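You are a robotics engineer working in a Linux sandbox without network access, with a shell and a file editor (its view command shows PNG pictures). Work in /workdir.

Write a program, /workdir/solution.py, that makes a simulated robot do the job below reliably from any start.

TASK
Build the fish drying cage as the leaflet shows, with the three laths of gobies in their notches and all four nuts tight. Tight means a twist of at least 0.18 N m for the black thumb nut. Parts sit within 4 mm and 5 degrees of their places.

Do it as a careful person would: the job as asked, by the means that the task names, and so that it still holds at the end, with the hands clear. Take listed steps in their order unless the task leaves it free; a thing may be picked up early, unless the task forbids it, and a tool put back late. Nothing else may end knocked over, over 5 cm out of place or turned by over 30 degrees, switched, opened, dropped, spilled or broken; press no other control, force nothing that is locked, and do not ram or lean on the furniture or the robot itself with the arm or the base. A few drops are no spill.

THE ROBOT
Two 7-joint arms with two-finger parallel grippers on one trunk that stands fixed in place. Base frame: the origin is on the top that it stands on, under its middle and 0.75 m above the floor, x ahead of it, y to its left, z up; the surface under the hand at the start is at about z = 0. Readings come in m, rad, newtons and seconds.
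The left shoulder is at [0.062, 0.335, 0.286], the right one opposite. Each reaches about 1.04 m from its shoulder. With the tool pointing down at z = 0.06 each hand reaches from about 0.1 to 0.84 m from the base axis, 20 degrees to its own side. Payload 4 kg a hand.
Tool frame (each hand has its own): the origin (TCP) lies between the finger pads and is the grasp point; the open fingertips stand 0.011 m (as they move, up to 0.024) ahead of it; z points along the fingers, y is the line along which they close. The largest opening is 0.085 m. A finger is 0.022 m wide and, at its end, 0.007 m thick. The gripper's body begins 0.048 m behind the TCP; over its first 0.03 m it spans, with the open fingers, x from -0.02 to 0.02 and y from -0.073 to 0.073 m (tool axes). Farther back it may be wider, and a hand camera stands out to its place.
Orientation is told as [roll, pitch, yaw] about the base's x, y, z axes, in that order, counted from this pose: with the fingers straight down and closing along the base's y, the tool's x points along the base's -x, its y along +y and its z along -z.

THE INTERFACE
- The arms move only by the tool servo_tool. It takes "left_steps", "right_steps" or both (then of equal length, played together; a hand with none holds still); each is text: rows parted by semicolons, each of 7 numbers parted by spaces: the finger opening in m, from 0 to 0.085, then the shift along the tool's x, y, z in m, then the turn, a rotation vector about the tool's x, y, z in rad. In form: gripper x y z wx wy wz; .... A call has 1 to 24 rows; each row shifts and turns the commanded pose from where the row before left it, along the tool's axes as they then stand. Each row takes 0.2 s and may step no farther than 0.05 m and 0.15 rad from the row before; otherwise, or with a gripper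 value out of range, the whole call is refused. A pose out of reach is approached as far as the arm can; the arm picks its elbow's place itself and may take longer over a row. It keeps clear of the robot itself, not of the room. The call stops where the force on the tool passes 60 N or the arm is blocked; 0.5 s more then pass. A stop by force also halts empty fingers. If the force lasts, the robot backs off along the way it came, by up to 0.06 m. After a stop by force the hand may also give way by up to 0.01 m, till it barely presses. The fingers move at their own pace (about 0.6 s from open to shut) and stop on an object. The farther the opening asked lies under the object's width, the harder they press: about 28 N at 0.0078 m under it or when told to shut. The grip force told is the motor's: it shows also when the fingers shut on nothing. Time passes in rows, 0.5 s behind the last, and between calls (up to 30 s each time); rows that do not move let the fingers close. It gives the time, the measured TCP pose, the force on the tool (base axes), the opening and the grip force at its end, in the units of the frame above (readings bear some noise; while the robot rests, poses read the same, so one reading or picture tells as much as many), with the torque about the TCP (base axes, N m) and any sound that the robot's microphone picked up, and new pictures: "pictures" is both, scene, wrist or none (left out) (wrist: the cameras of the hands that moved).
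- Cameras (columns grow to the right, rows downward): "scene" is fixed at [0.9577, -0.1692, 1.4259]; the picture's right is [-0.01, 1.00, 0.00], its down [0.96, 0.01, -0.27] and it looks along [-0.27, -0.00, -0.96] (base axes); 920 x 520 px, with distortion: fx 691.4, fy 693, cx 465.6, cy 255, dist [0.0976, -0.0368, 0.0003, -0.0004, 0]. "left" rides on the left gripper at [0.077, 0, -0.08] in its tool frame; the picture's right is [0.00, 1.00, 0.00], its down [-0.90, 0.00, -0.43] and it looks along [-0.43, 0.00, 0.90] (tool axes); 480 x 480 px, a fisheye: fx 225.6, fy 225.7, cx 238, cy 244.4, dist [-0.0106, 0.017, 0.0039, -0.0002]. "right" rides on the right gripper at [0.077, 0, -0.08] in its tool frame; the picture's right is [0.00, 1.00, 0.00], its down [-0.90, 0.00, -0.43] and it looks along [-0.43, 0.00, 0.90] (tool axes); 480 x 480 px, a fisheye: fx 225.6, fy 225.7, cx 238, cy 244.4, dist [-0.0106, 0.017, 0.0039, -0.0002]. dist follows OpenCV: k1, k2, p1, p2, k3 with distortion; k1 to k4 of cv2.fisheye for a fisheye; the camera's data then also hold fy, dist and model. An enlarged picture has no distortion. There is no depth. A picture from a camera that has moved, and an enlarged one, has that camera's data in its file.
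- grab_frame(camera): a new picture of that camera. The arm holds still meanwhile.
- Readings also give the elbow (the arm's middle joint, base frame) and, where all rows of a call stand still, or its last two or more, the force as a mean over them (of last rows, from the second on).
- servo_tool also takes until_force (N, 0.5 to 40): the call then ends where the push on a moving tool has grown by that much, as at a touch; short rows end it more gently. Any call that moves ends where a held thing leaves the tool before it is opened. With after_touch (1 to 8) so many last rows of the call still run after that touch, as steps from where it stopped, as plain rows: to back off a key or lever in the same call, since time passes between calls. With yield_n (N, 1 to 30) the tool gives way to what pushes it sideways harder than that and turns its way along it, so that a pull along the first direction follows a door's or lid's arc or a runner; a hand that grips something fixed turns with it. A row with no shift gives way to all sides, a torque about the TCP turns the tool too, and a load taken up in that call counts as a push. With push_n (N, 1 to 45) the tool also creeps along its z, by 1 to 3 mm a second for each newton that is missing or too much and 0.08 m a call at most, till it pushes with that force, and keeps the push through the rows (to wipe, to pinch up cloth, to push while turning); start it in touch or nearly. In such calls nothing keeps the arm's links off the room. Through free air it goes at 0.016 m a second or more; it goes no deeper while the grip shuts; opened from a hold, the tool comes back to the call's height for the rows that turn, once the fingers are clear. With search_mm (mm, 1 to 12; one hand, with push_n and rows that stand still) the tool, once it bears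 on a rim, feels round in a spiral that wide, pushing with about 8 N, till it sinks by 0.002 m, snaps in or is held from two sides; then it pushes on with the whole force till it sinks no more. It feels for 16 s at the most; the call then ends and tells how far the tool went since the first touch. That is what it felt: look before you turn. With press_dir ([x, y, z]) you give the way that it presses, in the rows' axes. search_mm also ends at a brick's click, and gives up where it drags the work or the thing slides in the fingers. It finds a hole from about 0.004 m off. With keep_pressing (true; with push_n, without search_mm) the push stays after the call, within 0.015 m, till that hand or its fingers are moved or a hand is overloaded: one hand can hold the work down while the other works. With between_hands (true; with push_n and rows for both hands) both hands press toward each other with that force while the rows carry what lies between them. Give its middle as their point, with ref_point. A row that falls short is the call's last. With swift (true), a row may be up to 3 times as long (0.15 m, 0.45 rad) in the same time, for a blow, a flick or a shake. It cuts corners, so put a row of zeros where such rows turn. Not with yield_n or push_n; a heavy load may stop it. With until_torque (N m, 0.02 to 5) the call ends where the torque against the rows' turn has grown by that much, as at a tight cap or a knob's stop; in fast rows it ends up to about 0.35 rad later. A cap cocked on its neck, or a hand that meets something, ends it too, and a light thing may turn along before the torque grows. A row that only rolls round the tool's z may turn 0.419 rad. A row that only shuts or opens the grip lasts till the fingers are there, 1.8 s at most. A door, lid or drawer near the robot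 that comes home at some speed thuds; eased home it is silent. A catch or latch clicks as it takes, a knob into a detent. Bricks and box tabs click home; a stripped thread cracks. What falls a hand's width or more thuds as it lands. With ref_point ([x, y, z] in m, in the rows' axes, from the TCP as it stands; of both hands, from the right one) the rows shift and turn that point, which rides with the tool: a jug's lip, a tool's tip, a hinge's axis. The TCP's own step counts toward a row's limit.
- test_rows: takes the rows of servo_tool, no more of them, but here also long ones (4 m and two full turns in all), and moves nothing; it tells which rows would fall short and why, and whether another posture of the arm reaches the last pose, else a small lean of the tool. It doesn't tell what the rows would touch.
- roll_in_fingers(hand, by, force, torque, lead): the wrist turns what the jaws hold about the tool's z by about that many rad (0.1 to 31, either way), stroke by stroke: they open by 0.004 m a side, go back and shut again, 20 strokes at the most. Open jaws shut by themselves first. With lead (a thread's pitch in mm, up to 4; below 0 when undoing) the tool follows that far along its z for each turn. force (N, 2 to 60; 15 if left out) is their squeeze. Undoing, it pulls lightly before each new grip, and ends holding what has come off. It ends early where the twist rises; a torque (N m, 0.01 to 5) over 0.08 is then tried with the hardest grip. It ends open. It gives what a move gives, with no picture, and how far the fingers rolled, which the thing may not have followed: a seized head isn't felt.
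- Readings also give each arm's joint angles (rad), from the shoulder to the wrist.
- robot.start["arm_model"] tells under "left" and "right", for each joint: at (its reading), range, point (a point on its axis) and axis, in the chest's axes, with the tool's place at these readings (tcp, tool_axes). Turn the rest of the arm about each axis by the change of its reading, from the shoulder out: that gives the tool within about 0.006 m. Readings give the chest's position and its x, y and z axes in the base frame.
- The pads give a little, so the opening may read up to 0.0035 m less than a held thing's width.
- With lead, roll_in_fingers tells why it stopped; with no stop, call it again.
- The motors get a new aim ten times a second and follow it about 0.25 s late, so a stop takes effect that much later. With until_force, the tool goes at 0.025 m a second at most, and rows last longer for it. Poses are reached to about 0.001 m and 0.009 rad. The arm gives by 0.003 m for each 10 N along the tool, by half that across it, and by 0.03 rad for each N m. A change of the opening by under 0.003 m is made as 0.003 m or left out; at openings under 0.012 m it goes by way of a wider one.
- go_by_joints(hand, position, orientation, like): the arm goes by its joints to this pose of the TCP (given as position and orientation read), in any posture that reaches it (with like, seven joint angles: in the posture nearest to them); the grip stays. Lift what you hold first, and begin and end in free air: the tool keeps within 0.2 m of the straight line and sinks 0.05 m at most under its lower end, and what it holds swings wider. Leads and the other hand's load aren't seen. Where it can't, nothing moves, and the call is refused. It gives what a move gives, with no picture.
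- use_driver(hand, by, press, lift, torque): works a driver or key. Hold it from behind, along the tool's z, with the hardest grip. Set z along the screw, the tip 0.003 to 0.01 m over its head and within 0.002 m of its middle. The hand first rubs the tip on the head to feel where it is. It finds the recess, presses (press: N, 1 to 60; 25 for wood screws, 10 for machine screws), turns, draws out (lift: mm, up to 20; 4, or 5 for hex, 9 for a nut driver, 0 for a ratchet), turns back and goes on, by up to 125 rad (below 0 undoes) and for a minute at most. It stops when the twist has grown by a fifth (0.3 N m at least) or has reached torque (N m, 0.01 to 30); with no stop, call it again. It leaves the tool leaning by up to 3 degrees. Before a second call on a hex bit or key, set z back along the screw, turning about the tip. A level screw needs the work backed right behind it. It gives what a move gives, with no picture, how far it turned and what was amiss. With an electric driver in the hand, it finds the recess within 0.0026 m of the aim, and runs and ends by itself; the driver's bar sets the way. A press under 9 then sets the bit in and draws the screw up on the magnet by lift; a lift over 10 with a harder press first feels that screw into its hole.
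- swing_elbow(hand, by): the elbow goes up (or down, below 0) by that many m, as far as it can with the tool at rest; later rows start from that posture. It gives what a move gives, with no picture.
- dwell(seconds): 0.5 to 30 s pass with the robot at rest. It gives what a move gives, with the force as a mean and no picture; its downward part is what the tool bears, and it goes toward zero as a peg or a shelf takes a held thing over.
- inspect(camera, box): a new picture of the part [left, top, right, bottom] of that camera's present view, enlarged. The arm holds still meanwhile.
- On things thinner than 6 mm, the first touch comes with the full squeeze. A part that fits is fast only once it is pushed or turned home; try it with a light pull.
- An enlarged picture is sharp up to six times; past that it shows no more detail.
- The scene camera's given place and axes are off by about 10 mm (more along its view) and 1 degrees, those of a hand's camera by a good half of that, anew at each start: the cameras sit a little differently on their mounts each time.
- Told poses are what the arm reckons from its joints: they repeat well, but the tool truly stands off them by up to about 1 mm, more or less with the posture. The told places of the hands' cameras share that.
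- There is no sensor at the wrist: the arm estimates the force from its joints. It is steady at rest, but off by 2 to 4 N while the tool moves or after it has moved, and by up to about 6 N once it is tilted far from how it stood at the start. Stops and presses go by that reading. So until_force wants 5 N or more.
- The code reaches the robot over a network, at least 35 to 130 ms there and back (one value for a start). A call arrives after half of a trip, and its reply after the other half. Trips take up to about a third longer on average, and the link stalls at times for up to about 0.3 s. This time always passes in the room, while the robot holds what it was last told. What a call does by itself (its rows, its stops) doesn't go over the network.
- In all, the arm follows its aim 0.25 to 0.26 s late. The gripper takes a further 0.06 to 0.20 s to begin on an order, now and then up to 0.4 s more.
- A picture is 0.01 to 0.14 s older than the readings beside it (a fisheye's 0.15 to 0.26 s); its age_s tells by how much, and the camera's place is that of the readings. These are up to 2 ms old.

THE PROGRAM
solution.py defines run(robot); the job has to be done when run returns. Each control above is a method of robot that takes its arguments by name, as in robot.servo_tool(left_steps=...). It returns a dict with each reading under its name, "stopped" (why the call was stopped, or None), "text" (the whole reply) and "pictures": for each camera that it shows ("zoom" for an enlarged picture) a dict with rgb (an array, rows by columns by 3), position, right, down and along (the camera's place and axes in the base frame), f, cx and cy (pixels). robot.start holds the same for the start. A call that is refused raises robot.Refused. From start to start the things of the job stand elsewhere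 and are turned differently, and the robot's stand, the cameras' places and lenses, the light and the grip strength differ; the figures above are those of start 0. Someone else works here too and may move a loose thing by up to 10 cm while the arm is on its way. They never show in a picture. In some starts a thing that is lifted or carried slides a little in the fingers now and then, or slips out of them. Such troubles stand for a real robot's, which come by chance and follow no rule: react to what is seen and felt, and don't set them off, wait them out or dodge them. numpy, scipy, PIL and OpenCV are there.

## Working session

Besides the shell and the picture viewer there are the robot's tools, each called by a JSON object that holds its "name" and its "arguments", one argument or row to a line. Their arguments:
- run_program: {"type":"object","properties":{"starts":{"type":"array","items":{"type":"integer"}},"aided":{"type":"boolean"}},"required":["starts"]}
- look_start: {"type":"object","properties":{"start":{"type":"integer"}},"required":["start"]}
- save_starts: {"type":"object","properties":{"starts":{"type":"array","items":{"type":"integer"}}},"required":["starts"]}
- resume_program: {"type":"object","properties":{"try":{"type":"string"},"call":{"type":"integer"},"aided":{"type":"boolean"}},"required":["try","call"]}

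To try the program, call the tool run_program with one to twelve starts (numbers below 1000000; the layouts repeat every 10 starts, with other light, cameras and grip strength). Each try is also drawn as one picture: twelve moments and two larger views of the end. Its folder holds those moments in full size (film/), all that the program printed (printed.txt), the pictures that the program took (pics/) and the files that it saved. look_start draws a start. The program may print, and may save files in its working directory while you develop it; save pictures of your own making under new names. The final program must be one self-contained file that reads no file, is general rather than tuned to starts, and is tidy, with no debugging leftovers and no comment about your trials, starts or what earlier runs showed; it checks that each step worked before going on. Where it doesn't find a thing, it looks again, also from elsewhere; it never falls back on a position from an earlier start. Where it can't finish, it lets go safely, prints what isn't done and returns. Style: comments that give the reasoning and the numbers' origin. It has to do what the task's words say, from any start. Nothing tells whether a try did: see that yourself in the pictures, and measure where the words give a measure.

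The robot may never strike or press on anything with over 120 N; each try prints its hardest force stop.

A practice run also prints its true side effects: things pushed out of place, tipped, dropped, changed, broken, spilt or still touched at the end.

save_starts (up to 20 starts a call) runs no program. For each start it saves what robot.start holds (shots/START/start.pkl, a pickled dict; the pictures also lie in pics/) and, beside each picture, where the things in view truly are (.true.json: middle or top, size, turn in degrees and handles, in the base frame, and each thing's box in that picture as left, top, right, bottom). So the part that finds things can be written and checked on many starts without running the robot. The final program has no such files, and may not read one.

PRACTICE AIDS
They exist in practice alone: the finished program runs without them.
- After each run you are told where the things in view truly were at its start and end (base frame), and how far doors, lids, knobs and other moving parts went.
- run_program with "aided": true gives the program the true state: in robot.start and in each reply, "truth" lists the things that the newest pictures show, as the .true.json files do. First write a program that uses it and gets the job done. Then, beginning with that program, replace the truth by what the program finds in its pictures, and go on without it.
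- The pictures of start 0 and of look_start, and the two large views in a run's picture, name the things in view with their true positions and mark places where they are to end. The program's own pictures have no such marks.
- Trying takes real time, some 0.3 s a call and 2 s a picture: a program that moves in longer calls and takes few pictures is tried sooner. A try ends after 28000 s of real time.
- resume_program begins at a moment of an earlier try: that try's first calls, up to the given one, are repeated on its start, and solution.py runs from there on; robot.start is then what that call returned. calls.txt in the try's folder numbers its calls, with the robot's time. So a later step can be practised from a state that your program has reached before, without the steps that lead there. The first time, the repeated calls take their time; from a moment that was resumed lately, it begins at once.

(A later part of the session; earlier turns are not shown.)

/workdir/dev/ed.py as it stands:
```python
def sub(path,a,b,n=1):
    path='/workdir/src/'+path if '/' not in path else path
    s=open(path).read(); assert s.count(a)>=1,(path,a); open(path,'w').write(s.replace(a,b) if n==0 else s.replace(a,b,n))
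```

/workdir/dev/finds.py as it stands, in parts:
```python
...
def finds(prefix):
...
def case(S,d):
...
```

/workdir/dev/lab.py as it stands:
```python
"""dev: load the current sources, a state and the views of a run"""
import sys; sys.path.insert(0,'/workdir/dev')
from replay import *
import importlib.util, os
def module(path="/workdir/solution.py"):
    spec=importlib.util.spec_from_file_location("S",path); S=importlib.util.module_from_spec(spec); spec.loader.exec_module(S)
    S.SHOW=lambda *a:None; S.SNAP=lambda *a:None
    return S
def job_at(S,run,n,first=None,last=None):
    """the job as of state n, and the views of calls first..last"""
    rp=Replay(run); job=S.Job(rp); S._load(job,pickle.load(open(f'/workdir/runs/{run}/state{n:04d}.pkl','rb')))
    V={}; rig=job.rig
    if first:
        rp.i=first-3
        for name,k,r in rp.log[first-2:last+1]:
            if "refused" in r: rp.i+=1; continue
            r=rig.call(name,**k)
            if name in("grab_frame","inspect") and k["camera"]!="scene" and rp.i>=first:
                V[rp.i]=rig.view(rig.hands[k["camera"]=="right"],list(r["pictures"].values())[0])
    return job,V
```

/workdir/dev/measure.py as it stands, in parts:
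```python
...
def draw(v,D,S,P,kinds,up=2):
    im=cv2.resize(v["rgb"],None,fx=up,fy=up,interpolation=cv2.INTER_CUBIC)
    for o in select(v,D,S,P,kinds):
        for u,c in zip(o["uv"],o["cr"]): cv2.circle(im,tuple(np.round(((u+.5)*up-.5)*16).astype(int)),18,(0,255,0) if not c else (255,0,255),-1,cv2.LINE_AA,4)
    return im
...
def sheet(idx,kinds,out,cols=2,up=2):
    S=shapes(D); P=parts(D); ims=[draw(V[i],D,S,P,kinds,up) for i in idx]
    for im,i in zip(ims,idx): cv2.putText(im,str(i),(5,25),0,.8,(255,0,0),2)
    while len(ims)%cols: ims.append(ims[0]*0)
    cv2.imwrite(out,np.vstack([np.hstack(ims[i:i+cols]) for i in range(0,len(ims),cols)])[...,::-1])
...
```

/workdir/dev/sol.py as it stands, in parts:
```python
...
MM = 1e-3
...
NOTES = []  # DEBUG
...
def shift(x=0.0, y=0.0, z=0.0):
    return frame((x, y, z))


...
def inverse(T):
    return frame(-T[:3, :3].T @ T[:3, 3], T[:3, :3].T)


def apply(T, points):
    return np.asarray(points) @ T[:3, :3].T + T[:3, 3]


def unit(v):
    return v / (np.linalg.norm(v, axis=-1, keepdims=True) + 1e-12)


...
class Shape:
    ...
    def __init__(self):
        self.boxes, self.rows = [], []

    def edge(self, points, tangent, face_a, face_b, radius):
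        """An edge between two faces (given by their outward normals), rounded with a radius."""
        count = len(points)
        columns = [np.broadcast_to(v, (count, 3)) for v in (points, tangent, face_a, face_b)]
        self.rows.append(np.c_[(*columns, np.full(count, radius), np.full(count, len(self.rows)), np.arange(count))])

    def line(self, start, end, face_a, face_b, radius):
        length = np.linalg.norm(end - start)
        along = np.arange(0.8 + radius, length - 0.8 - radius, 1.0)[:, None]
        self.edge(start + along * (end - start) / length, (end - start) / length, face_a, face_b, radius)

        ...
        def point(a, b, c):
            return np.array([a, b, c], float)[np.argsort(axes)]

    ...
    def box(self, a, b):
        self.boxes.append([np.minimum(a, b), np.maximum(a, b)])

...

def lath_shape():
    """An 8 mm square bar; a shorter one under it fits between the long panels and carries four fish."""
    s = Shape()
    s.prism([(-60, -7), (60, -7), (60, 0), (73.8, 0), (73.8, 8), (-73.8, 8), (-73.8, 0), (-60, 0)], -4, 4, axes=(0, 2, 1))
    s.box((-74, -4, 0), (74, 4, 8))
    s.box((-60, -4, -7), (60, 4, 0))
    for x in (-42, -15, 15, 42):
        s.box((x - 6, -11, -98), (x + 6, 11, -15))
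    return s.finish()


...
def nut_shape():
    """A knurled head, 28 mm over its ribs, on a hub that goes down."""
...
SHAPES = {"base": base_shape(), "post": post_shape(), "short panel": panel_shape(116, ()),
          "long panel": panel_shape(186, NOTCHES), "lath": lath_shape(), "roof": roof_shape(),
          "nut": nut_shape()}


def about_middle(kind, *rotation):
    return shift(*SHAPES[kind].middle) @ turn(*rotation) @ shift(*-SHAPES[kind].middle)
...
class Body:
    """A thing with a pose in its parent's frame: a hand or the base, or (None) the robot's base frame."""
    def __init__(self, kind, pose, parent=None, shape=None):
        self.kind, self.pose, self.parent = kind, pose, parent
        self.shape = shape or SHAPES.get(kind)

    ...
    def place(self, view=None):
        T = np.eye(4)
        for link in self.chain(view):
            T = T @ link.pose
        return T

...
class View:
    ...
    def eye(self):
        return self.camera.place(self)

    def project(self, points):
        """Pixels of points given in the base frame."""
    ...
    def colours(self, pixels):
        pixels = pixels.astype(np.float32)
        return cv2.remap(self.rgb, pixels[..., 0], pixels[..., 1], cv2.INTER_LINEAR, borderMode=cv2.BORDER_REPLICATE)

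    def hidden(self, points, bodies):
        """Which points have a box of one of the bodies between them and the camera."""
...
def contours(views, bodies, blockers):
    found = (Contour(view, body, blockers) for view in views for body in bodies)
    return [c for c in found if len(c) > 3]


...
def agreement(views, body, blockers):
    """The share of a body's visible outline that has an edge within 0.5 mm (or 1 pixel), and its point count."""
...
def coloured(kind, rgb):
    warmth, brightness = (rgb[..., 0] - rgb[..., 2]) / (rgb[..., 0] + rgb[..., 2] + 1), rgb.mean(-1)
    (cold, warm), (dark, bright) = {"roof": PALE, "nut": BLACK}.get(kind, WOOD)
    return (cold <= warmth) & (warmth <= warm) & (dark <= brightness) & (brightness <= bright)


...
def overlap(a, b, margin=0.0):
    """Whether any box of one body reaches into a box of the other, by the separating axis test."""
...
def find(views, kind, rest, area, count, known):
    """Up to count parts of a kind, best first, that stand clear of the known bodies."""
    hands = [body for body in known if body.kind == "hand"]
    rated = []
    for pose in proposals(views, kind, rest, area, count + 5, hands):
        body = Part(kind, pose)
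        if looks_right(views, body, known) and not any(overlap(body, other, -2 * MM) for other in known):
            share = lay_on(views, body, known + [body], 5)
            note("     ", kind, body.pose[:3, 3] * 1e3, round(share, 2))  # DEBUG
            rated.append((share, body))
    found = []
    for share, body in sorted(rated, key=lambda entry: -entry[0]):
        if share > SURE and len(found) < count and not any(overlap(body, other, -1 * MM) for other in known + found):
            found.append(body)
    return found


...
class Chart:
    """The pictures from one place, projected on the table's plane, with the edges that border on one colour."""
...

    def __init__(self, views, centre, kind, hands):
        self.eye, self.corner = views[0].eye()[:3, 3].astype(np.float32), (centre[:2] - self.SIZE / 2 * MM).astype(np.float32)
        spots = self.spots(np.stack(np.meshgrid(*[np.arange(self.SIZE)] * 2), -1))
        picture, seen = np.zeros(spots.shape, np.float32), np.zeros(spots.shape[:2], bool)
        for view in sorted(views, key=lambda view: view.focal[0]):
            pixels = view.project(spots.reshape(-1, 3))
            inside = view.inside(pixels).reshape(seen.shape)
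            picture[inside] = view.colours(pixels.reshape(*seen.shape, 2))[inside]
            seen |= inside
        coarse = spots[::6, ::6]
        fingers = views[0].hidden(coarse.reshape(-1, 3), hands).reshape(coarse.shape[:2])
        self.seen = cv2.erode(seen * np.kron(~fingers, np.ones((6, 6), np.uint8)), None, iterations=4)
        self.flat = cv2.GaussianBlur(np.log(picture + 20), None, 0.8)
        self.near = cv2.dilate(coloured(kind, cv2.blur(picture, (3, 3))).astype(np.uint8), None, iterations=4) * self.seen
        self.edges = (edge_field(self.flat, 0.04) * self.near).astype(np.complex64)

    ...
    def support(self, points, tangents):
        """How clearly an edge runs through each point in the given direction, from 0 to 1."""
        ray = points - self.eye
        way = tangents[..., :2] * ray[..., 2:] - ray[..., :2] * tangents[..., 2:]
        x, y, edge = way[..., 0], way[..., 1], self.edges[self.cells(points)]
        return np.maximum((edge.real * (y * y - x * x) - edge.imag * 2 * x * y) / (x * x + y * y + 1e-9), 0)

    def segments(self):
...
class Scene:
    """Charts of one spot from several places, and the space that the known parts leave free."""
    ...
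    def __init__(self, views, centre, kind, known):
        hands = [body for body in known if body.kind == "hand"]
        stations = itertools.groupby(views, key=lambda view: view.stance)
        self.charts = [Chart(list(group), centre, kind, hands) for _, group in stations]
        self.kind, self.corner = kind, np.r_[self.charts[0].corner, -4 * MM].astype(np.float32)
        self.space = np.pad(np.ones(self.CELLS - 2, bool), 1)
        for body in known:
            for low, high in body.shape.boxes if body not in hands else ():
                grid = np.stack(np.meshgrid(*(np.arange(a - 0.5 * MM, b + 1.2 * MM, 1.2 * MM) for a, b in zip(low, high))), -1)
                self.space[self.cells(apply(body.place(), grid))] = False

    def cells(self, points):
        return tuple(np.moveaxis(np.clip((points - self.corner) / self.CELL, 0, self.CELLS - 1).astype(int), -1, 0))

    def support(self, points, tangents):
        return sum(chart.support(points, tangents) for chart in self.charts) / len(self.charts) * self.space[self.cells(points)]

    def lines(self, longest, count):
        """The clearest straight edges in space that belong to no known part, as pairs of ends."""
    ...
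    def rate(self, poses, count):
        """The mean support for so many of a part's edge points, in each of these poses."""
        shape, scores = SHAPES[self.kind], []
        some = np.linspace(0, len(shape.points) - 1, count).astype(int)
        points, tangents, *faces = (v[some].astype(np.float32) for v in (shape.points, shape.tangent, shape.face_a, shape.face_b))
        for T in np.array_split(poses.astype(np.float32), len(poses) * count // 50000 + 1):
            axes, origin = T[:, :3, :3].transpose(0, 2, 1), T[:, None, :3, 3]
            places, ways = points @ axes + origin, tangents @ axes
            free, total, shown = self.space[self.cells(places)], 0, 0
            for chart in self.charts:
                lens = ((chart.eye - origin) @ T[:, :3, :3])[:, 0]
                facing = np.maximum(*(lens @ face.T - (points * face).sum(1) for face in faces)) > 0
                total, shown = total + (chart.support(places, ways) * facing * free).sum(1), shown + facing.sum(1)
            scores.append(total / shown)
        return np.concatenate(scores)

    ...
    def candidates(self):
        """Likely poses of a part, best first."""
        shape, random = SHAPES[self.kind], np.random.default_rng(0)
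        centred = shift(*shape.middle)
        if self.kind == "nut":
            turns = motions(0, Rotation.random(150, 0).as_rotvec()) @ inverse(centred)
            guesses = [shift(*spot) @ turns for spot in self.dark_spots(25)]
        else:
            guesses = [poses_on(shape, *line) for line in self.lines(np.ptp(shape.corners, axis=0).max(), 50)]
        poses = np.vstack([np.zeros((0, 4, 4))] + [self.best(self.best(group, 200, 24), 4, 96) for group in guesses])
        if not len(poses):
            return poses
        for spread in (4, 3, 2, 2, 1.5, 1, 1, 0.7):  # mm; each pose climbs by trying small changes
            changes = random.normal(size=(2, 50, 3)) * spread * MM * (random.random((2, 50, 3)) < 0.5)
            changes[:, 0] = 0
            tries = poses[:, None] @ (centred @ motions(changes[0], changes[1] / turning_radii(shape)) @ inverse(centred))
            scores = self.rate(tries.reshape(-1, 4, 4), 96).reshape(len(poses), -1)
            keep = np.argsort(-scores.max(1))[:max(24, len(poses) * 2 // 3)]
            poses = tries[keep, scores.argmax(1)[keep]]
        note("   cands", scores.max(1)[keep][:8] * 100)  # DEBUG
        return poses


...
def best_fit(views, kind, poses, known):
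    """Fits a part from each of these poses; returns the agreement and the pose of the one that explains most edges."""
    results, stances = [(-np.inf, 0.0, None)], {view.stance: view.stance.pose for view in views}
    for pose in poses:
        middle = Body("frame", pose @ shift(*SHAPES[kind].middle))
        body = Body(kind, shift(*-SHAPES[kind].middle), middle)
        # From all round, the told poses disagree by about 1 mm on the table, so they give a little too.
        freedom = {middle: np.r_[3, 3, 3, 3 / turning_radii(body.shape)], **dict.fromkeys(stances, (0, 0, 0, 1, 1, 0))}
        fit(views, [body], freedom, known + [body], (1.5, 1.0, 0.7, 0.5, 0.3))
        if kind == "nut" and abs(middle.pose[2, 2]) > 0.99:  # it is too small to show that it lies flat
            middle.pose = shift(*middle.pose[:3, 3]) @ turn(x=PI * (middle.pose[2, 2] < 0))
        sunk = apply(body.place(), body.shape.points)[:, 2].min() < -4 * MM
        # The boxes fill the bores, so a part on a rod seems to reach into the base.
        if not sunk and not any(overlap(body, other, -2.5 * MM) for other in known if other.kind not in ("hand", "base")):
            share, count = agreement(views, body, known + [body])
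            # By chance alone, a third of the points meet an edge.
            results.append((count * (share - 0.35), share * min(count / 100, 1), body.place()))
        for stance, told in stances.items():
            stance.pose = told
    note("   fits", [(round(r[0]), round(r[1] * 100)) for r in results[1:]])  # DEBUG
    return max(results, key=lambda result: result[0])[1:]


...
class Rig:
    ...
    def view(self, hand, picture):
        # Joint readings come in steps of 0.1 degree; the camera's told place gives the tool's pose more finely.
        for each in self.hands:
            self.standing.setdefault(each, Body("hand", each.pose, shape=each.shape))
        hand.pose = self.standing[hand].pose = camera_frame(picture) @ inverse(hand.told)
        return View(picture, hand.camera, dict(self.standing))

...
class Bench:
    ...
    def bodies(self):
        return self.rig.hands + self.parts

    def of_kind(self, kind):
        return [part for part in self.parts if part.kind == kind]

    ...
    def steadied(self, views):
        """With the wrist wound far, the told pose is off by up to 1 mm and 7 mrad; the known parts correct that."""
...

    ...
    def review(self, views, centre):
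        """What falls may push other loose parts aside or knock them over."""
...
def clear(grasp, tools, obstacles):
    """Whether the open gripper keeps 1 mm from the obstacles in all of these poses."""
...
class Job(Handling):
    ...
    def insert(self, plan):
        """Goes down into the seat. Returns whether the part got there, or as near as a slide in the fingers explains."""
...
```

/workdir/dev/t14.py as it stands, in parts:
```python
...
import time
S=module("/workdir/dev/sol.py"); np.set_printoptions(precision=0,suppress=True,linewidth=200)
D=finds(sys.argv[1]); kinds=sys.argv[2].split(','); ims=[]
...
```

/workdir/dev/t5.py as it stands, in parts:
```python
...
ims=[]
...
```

```bash
cd /workdir; cp -r src /tmp/src_019; cat > /tmp/e1.py <<'EOF'
import sys; sys.path.insert(0,'/workdir/dev')
from ed import sub
f='45_stray.py'
sub(f,'''    def __init__(self, views, centre, kind, hands):
        self.eye''','''    def __init__(self, views, centre, kind, known, solid):
        hands = [body for body in known if body.kind == "hand"]
        self.eye''')
sub(f,'''        self.flat = cv2.GaussianBlur(np.log(picture + 20), None, 0.8)
        self.near = cv2.dilate(coloured(kind, cv2.blur(picture, (3, 3))).astype(np.uint8), None, iterations=4) * self.seen
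''','''        self.seen = np.pad(self.seen[1:-1, 1:-1], 1)
        # How high the known parts reach into each line of sight; what lies lower is hidden.
        cover = np.zeros((self.SIZE // 3, self.SIZE // 3), np.float32)
        np.maximum.at(cover, tuple(index // 3 for index in self.cells(solid)), solid[:, 2])
        cover = np.kron(cv2.morphologyEx(cover, cv2.MORPH_CLOSE, None), np.ones((3, 3), np.float32))
        self.cover = np.where(self.seen, cover - 4 * MM, 1).astype(np.float32)
        explained = np.zeros_like(self.seen)
        for contour in contours(views, [body for body in known if body not in hands], known):
            explained[self.cells(contour.points)] = 1
        self.flat = cv2.GaussianBlur(np.log(picture + 20), None, 0.8)
        self.near = cv2.dilate(coloured(kind, cv2.blur(picture, (3, 3))).astype(np.uint8), None, iterations=4) * self.seen
        self.near *= 1 - cv2.dilate(explained, None, iterations=2)
''')
sub(f,'''        """How clearly an edge runs through each point in the given direction, from 0 to 1."""
        ray = points - self.eye''','''        """How clearly an edge runs through each point in the given direction (0 to 1), and whether the point is in view."""
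        ray, cells = points - self.eye, self.cells(points)''')
sub(f,'''        x, y, edge = way[..., 0], way[..., 1], self.edges[self.cells(points)]
        return np.maximum((edge.real * (y * y - x * x) - edge.imag * 2 * x * y) / (x * x + y * y + 1e-9), 0)
''','''        x, y, edge, visible = way[..., 0], way[..., 1], self.edges[cells], points[..., 2] > self.cover[cells]
        return visible * np.maximum((edge.real * (y * y - x * x) - edge.imag * 2 * x * y) / (x * x + y * y + 1e-9), 0), visible
''')
sub(f,'''        hands = [body for body in known if body.kind == "hand"]
        stations = itertools.groupby(views, key=lambda view: view.stance)
        self.charts = [Chart(list(group), centre, kind, hands) for _, group in stations]
        self.kind, self.corner = kind, np.r_[self.charts[0].corner, -4 * MM].astype(np.float32)
''','''        self.kind, self.corner = kind, np.r_[centre[:2] - Chart.SIZE / 2 * MM, -4 * MM].astype(np.float32)
''')
sub(f,'''body.shape.boxes if body not in hands else ():''','''body.shape.boxes if body.kind != "hand" else ():''')
sub(f,'''                self.space[self.cells(apply(body.place(), grid))] = False
''','''                self.space[self.cells(apply(body.place(), grid))] = False
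        solid = self.corner + (np.argwhere(~self.space[1:-1, 1:-1, 1:-1]) + 1.5).astype(np.float32) * self.CELL
        stations = itertools.groupby(views, key=lambda view: view.stance)
        self.charts = [Chart(list(group), centre, kind, known, solid) for _, group in stations]
''')
sub(f,'''        return sum(chart.support(points, tangents) for chart in self.charts) / len(self.charts) * self.space[self.cells(points)]
''','''        """The mean over the charts that show a point. Any two charts agree on some line, so three are the least."""
        total, shown = np.sum([chart.support(points, tangents) for chart in self.charts], axis=0)
        return total / np.maximum(shown, 3) * self.space[self.cells(points)]
''')
sub(f,'''                total, shown = total + (chart.support(places, ways) * facing * free).sum(1), shown + facing.sum(1)
''','''                support, visible = chart.support(places, ways)
                # A hidden point tells little, but lest a part be imagined where nothing shows, it counts a bit.
                total, shown = total + (support * facing * free).sum(1), shown + (facing * np.where(visible | ~free, 1, 0.3)).sum(1)
''')
EOF
python3 /tmp/e1.py; cat src/*.py dev/hook.py > dev/sol.py; cd dev; python3 t14.py 019 lath,20 v
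```

```text
1 84 lath 0.0 none [(array([534.,   0.,  33.]), 99)]
6 88 lath 0.47 tilt 94 86 [431.  22.  28.] [  44. -182.   31.] 11s cands [71. 71. 71. 71. 70. 70. 70. 70.] fits [(9, 38)] fits [(5, 36), (69, 44), (92, 47)]
7 89 lath 0.61 tilt 89 79 [605. -93.  29.] [117. 309.  50.] 10s cands [60. 59. 58. 58. 58. 57. 57. 57.] fits [(73, 59), (77, 60), (69, 57), (20, 49), (75, 59), (29, 52)] fits [(82, 61), (6, 37), (-10, 27), (14, 40)]
16 94 lath 0.58 tilt 89 136 [469. -99. 165.] [253. 185. -85.] 12s cands [62. 62. 62. 62. 62. 62. 61. 61.] fits [(53, 56), (48, 54), (48, 53), (55, 56), (61, 58), (49, 54), (55, 56)] fits [(61, 58), (9, 39)]
17 95 lath 0.82 tilt 81 86 [604. -10.  19.] [-1.  1. -5.] 14s cands [79. 78. 77. 77. 76. 76. 76. 75.] fits [(595, 81), (590, 82), (584, 80), (582, 80), (576, 83), (586, 81), (582, 83)] fits [(600, 82), (453, 71)]
20 99 long panel 0.0 none [(array([ 487., -361.,   62.]), 37)]
```

```bash
cd /workdir/dev; cat > t15.py <<'EOF'
from finds import *
S=module("/workdir/dev/sol.py"); np.set_printoptions(precision=0,suppress=True,linewidth=200)
D=finds(sys.argv[1]); ims=[]
for j in sys.argv[2].split(','):
    d=D[int(j)]; job,V,centre,new,part=case(S,d); b=job.bench; b.steadied(V)
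    sc=S.Scene(V,centre,d['kind'],b.bodies()); L=sc.lines(np.ptp(part.shape.corners,axis=0).max(),50); P=sc.candidates()
    for c in sc.charts:
        im=np.clip(np.exp(c.flat)-20,0,255).astype(np.uint8); im[c.cover>0.02]=im[c.cover>0.02]*0.6+(0,0,60); im[np.abs(c.edges)>0.5]=(255,255,0)
        for a in L:
            r,q=c.cells(np.array(a)); cv2.line(im,(int(q[0]),int(r[0])),(int(q[1]),int(r[1])),(255,0,0),1)
        r,q=c.cells(S.apply(P[0],part.shape.points)); im[r,q]=(0,255,0)
        r,q=c.cells(np.array(new[-1]['centre'])); cv2.circle(im,(int(q),int(r)),4,(255,0,255),-1)
        ims.append(im[60:600,60:600])
    ims.append(ims[-1]*0)
sheet(ims,'/tmp/a.png',3)
EOF
python3 t15.py 019 6
```

```text
(no output)
```

View /tmp/a.png

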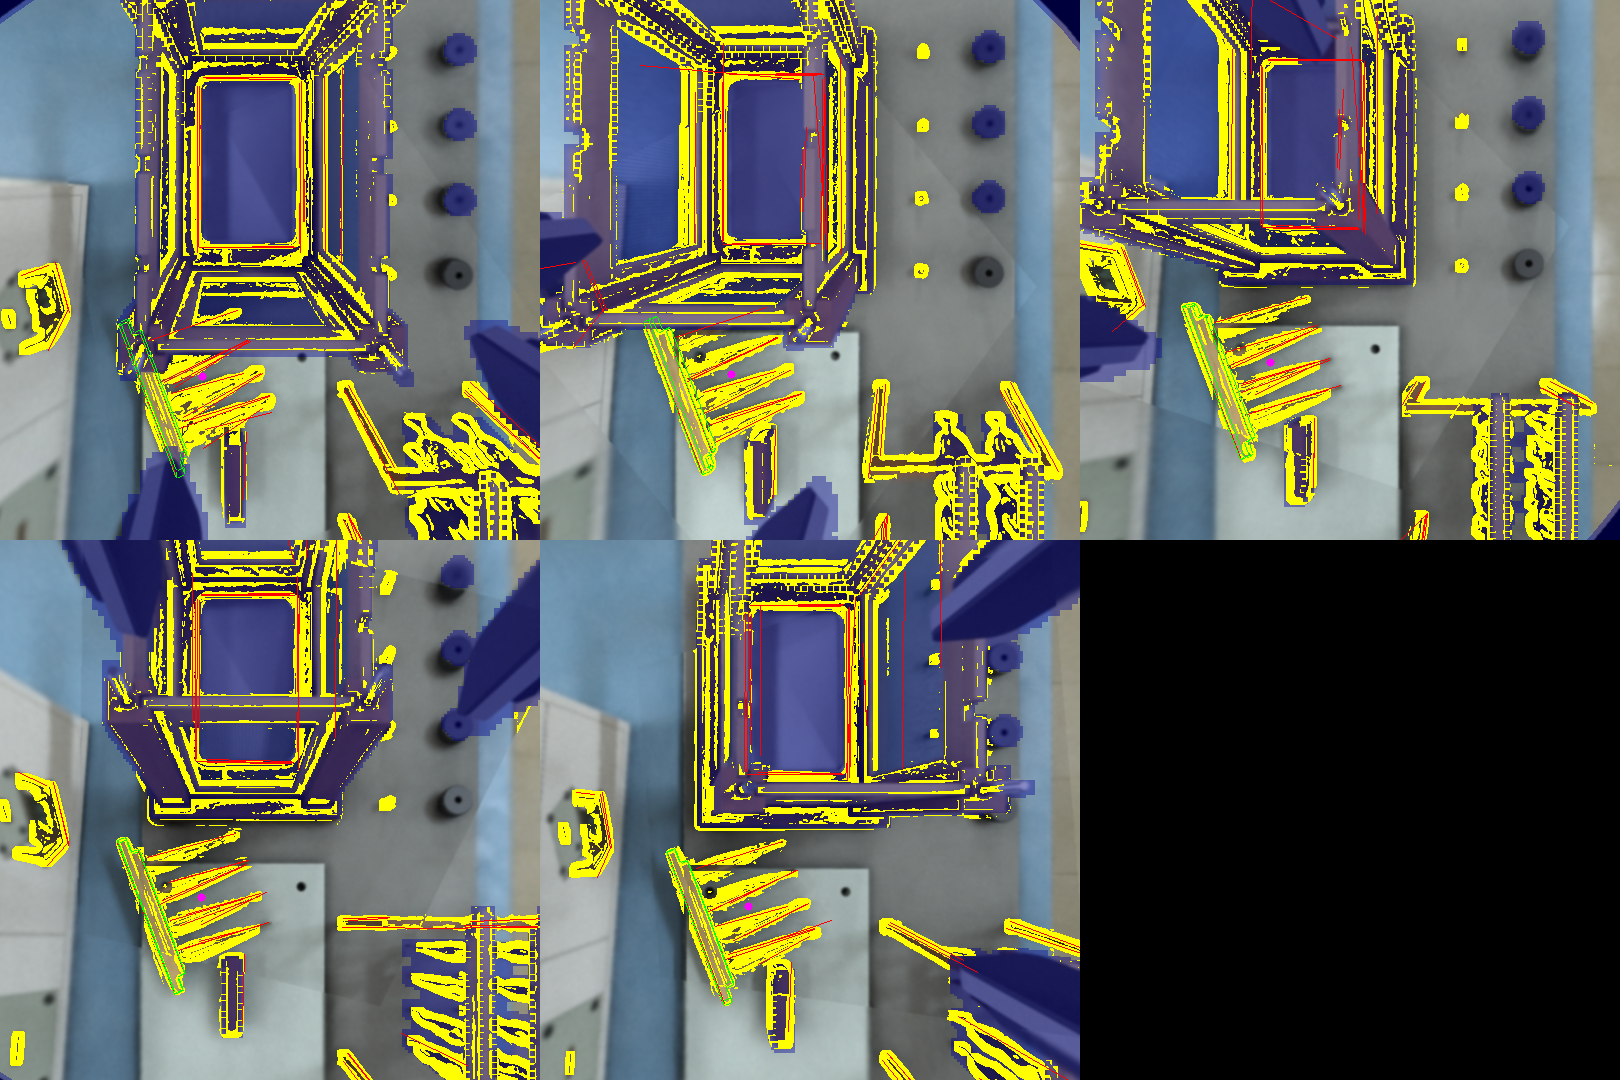

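```bash
cd /workdir/dev; cat > t16.py <<'EOF'
from finds import *
S=module("/workdir/dev/sol.py"); np.set_printoptions(precision=1,suppress=True,linewidth=200)
job,V=job_at(S,'019_start95',565,535,549); V=list(V.values()); b=job.bench
part=[p for p in b.of_kind('lath') if p.strayed][0]; print(part.pose)
ims=[]
for v in V[1::2]:
    # rectify on the lath's x-z plane
    X,Z=np.meshgrid(np.arange(-80,80,.25),np.arange(15,-110,-.25)); P=S.apply(part.pose,np.stack([X,0*X,Z],-1).reshape(-1,3)*1e-3)
    im=v.colours(v.project(P).reshape(*X.shape,2)).astype(np.uint8)
    for x in range(-60,61,10): im[:,int((x+80)*4)][::4]=(255,0,255)
    for z in range(0,-101,-10): im[int((15-z)*4)][::4]=(255,0,255)
    cv2.putText(im,str(S.unit(S.apply(S.inverse(part.pose),v.eye()[:3,3])+(0,0,.05)).round(2)*100),(4,16),0,.6,(255,0,0),2); ims.append(im)
sheet(ims,'/tmp/a.png',3)
EOF
python3 t16.py
```

```text
[[ 1.  -0.  -0.1  0.6]
 [ 0.1  0.1  1.   0. ]
 [ 0.  -1.   0.1  0. ]
 [ 0.   0.   0.   1. ]]
```

View /tmp/a.png

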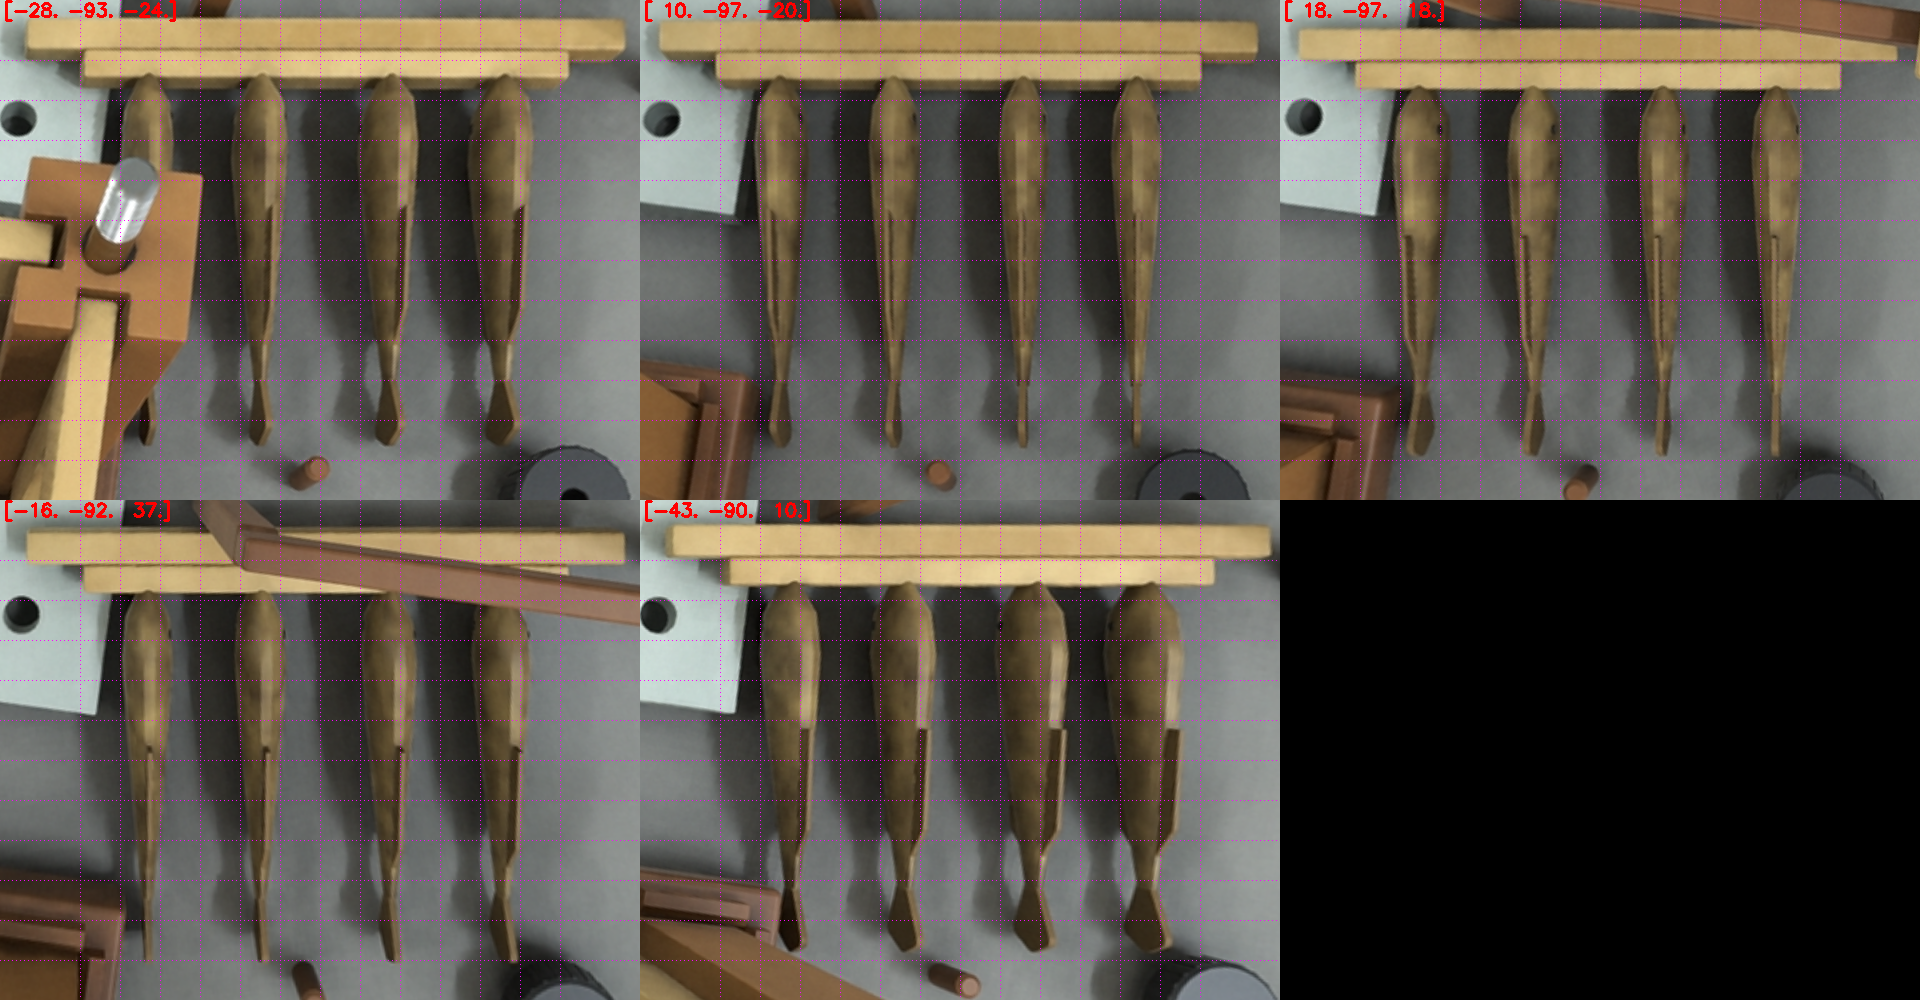

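```bash
cd /workdir; cp src/45_stray.py /tmp/45_occl.py; cp /tmp/src_019/45_stray.py src/45_stray.py; cat > /tmp/e2.py <<'EOF'
import sys; sys.path.insert(0,'/workdir/dev')
from ed import sub
f='20_shapes.py'
sub(f,'def lath_shape():','def lath_shape(with_fish=False):')
sub(f,'''    for x in (-42, -15, 15, 42):
        s.box((x - 6, -11, -98), (x + 6, 11, -15))
''','''    for x in (-44.5, -16.2, 16.2, 44.5):
        for half, depth, low, high in ((5, 9, -38, -14), (3, 11, -70, -38), (1, 7, -97, -70)):  # head, fins and tail
            s.box((x - half, -depth, low), (x + half, depth, high))
        for way in (1, -1) if with_fish else ():
            flank = np.array([(x + way * half, 0, z) for half, z in ((4.9, -13), (6.2, -24), (5.6, -38), (1.8, -81))])
            for start, end in zip(flank, flank[1:]):
                s.line(start, end, (0, 1, 0), (0, -1, 0), 0)
''')
sub(f,'''          "nut": nut_shape()}
''','''          "nut": nut_shape()}
# The fish's flanks are good to a millimetre only, but they tell how a fallen lath has rolled about its bar.
FALLEN = dict(SHAPES, lath=lath_shape(with_fish=True))
''')
for f in ('45_stray.py','/tmp/45_occl.py'):
    sub(f,'shape, scores = SHAPES[self.kind], []','shape, scores = FALLEN[self.kind], []')
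    sub(f,'shape, random = SHAPES[self.kind], np','shape, random = FALLEN[self.kind], np')
    sub(f,'body = Body(kind, shift(*-SHAPES[kind].middle), middle)','body = Body(kind, shift(*-SHAPES[kind].middle), middle, FALLEN[kind])')
    sub(f,'''        sunk = apply(body.place()''','''        body.shape = SHAPES[kind]
        sunk = apply(body.place()''')
EOF
python3 /tmp/e2.py; cat src/*.py dev/hook.py > dev/sol.py; cat src/[123]*.py src/40*.py /tmp/45_occl.py src/[5-8]*.py dev/hook.py > /tmp/sol_occl.py; cd dev; sed -i 's|S=module("/workdir/dev/sol.py")|S=module(os.environ.get("SOL","/workdir/dev/sol.py"))|' t14.py t15.py; (SOL=/tmp/sol_occl.py python3 t14.py 019 lath,20 v > /tmp/o2.txt &  python3 t14.py 019 lath,20 v > /tmp/o1.txt; wait); cut -c1-230 /tmp/o1.txt; echo; cut -c1-230 /tmp/o2.txt
```

```text
1 84 lath 0.81 tilt 97 99 [534.   0.  33.] [-2.  1. -5.] 24s cands [67. 67. 67. 66. 66. 66. 66. 66.] fits [(463, 80), (477, 81), (462, 80), (476, 81)] fits [(477, 81)]
6 88 lath 0.50 tilt 81 86 [431.  22.  28.] [  49. -210.    6.] 19s cands [73. 73. 73. 73. 73. 72. 72. 72.] fits [(-24, 23)] fits [(-18, 26), (96, 50)]
7 89 lath 0.92 tilt 77 79 [605. -93.  29.] [-1.  0. -3.] 29s cands [72. 72. 72. 72. 71. 71. 70. 70.] fits [(493, 91), (477, 89), (458, 87), (493, 92), (206, 62), (223, 64), (199, 57), (161, 54)] fits [(492, 92), (127, 60), (160, 5
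16 94 lath 0.46 tilt 63 136 [469. -99. 165.] [  -9.  -72. -124.] 17s cands [48. 46. 46. 46. 46. 46. 46. 46.] fits [(62, 47), (76, 49)] fits [(82, 50), (102, 46)]
17 95 lath 0.77 tilt 84 86 [604. -10.  19.] [-1.  1. -4.] 25s cands [79. 78. 78. 78. 78. 78. 78. 78.] fits [(533, 77), (531, 77), (543, 78), (535, 77), (532, 77), (232, 52), (226, 52), (311, 62)] fits [(530, 77), (458, 71)]
20 99 long panel 0.0 none [(array([ 487., -361.,   62.]), 37)]

1 84 lath 0.81 tilt 97 99 [534.   0.  33.] [-2.  1. -5.] 24s cands [67. 66. 66. 66. 66. 66. 66. 66.] fits [(479, 81), (476, 81), (460, 79), (374, 71), (42, 51), (32, 48), (38, 50), (42, 51)] fits [(478, 81)]
6 88 lath 0.54 tilt 90 86 [431.  22.  28.] [162. 198.  52.] 19s cands [73. 73. 73. 73. 73. 72. 72. 72.] fits [(21, 45), (59, 53), (63, 54)] fits [(63, 54), (-10, 30), (-9, 32)]
7 89 lath 0.92 tilt 77 79 [605. -93.  29.] [-1.  0. -3.] 29s cands [67. 67. 66. 65. 65. 64. 64. 64.] fits [(476, 89), (469, 88), (460, 88), (450, 86), (448, 86), (472, 89), (221, 58), (98, 45)] fits [(492, 92), (157, 67), (166, 53
16 94 lath 0.58 tilt 89 136 [469. -99. 165.] [254. 184. -86.] 17s cands [46. 46. 46. 46. 45. 45. 45. 45.] fits [(48, 54), (52, 55), (52, 55), (56, 56), (53, 56), (56, 56), (63, 59)] fits [(64, 58), (-3, 34), (-14, 22)]
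17 95 lath 0.77 tilt 84 86 [604. -10.  19.] [-1.  1. -4.] 28s cands [79. 79. 79. 79. 78. 78. 78. 76.] fits [(532, 77), (534, 77), (544, 78), (538, 77), (532, 77), (539, 77)] fits [(530, 77), (455, 71)]
20 99 long panel 0.0 none [(array([ 487., -361.,   62.]), 37)]
```

```bash
cd /workdir/dev; cat > t17.py <<'EOF'
from finds import *
S=module(os.environ.get("SOL","/workdir/dev/sol.py")); np.set_printoptions(precision=0,suppress=True,linewidth=200)
D=finds(sys.argv[1]); ims=[]
for j in sys.argv[2].split(','):
    d=D[int(j)]; job,V,centre,new,part=case(S,d); b=job.bench; b.steadied(V); S.NOTES.clear(); b.review(V,centre); print(S.NOTES)
    P=S.Scene(V,centre,d['kind'],b.bodies()).candidates()
    print(j,'truth',[(np.array(x['centre'])*1e3,x['tilt']) for x in new[-1:]])
    for T in P[[0,5,15]]:
        body=S.Body(d['kind'],T); print('  ',S.apply(T,body.shape.middle)*1e3,'%.2f'%S.agreement(V,body,b.bodies()+[body])[0],[(o.kind,m) for o in b.parts for m in (2.5,5,8) if S.overlap(body,o,-m*1e-3)])
    body=S.Body(d['kind'],P[0])
    for v in V[1::4]: ims.append(draw(S,v,b.parts+[body],b.bodies()+[body],1.3))
sheet(ims,'/tmp/a.png',3)
EOF
python3 t17.py 019 6,16,20
```

```text
[]
6 truth [(array([431.,  22.,  28.]), 86)]
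   [431.  22.  29.] 0.76 []
   [430.  23.  26.] 0.82 [('roof', 2.5), ('roof', 5)]
   [ 516. -197.   83.] 0.05 [('post', 2.5), ('post', 5)]
[]
16 truth [(array([469., -99., 165.]), 136)]
   [632. 185.  85.] 0.31 [('lath', 2.5), ('lath', 5)]
   [ 439. -173.   97.] 0.31 []
   [ 415. -206.  105.] 0.32 [('long panel', 2.5), ('long panel', 5)]
[]
20 truth [(array([ 487., -361.,   62.]), 37)]
   [ 472. -176.   68.] 0.85 []
   [ 472. -176.   68.] 0.83 [('short panel', 2.5)]
   [ 472. -176.   69.] 0.82 []
```

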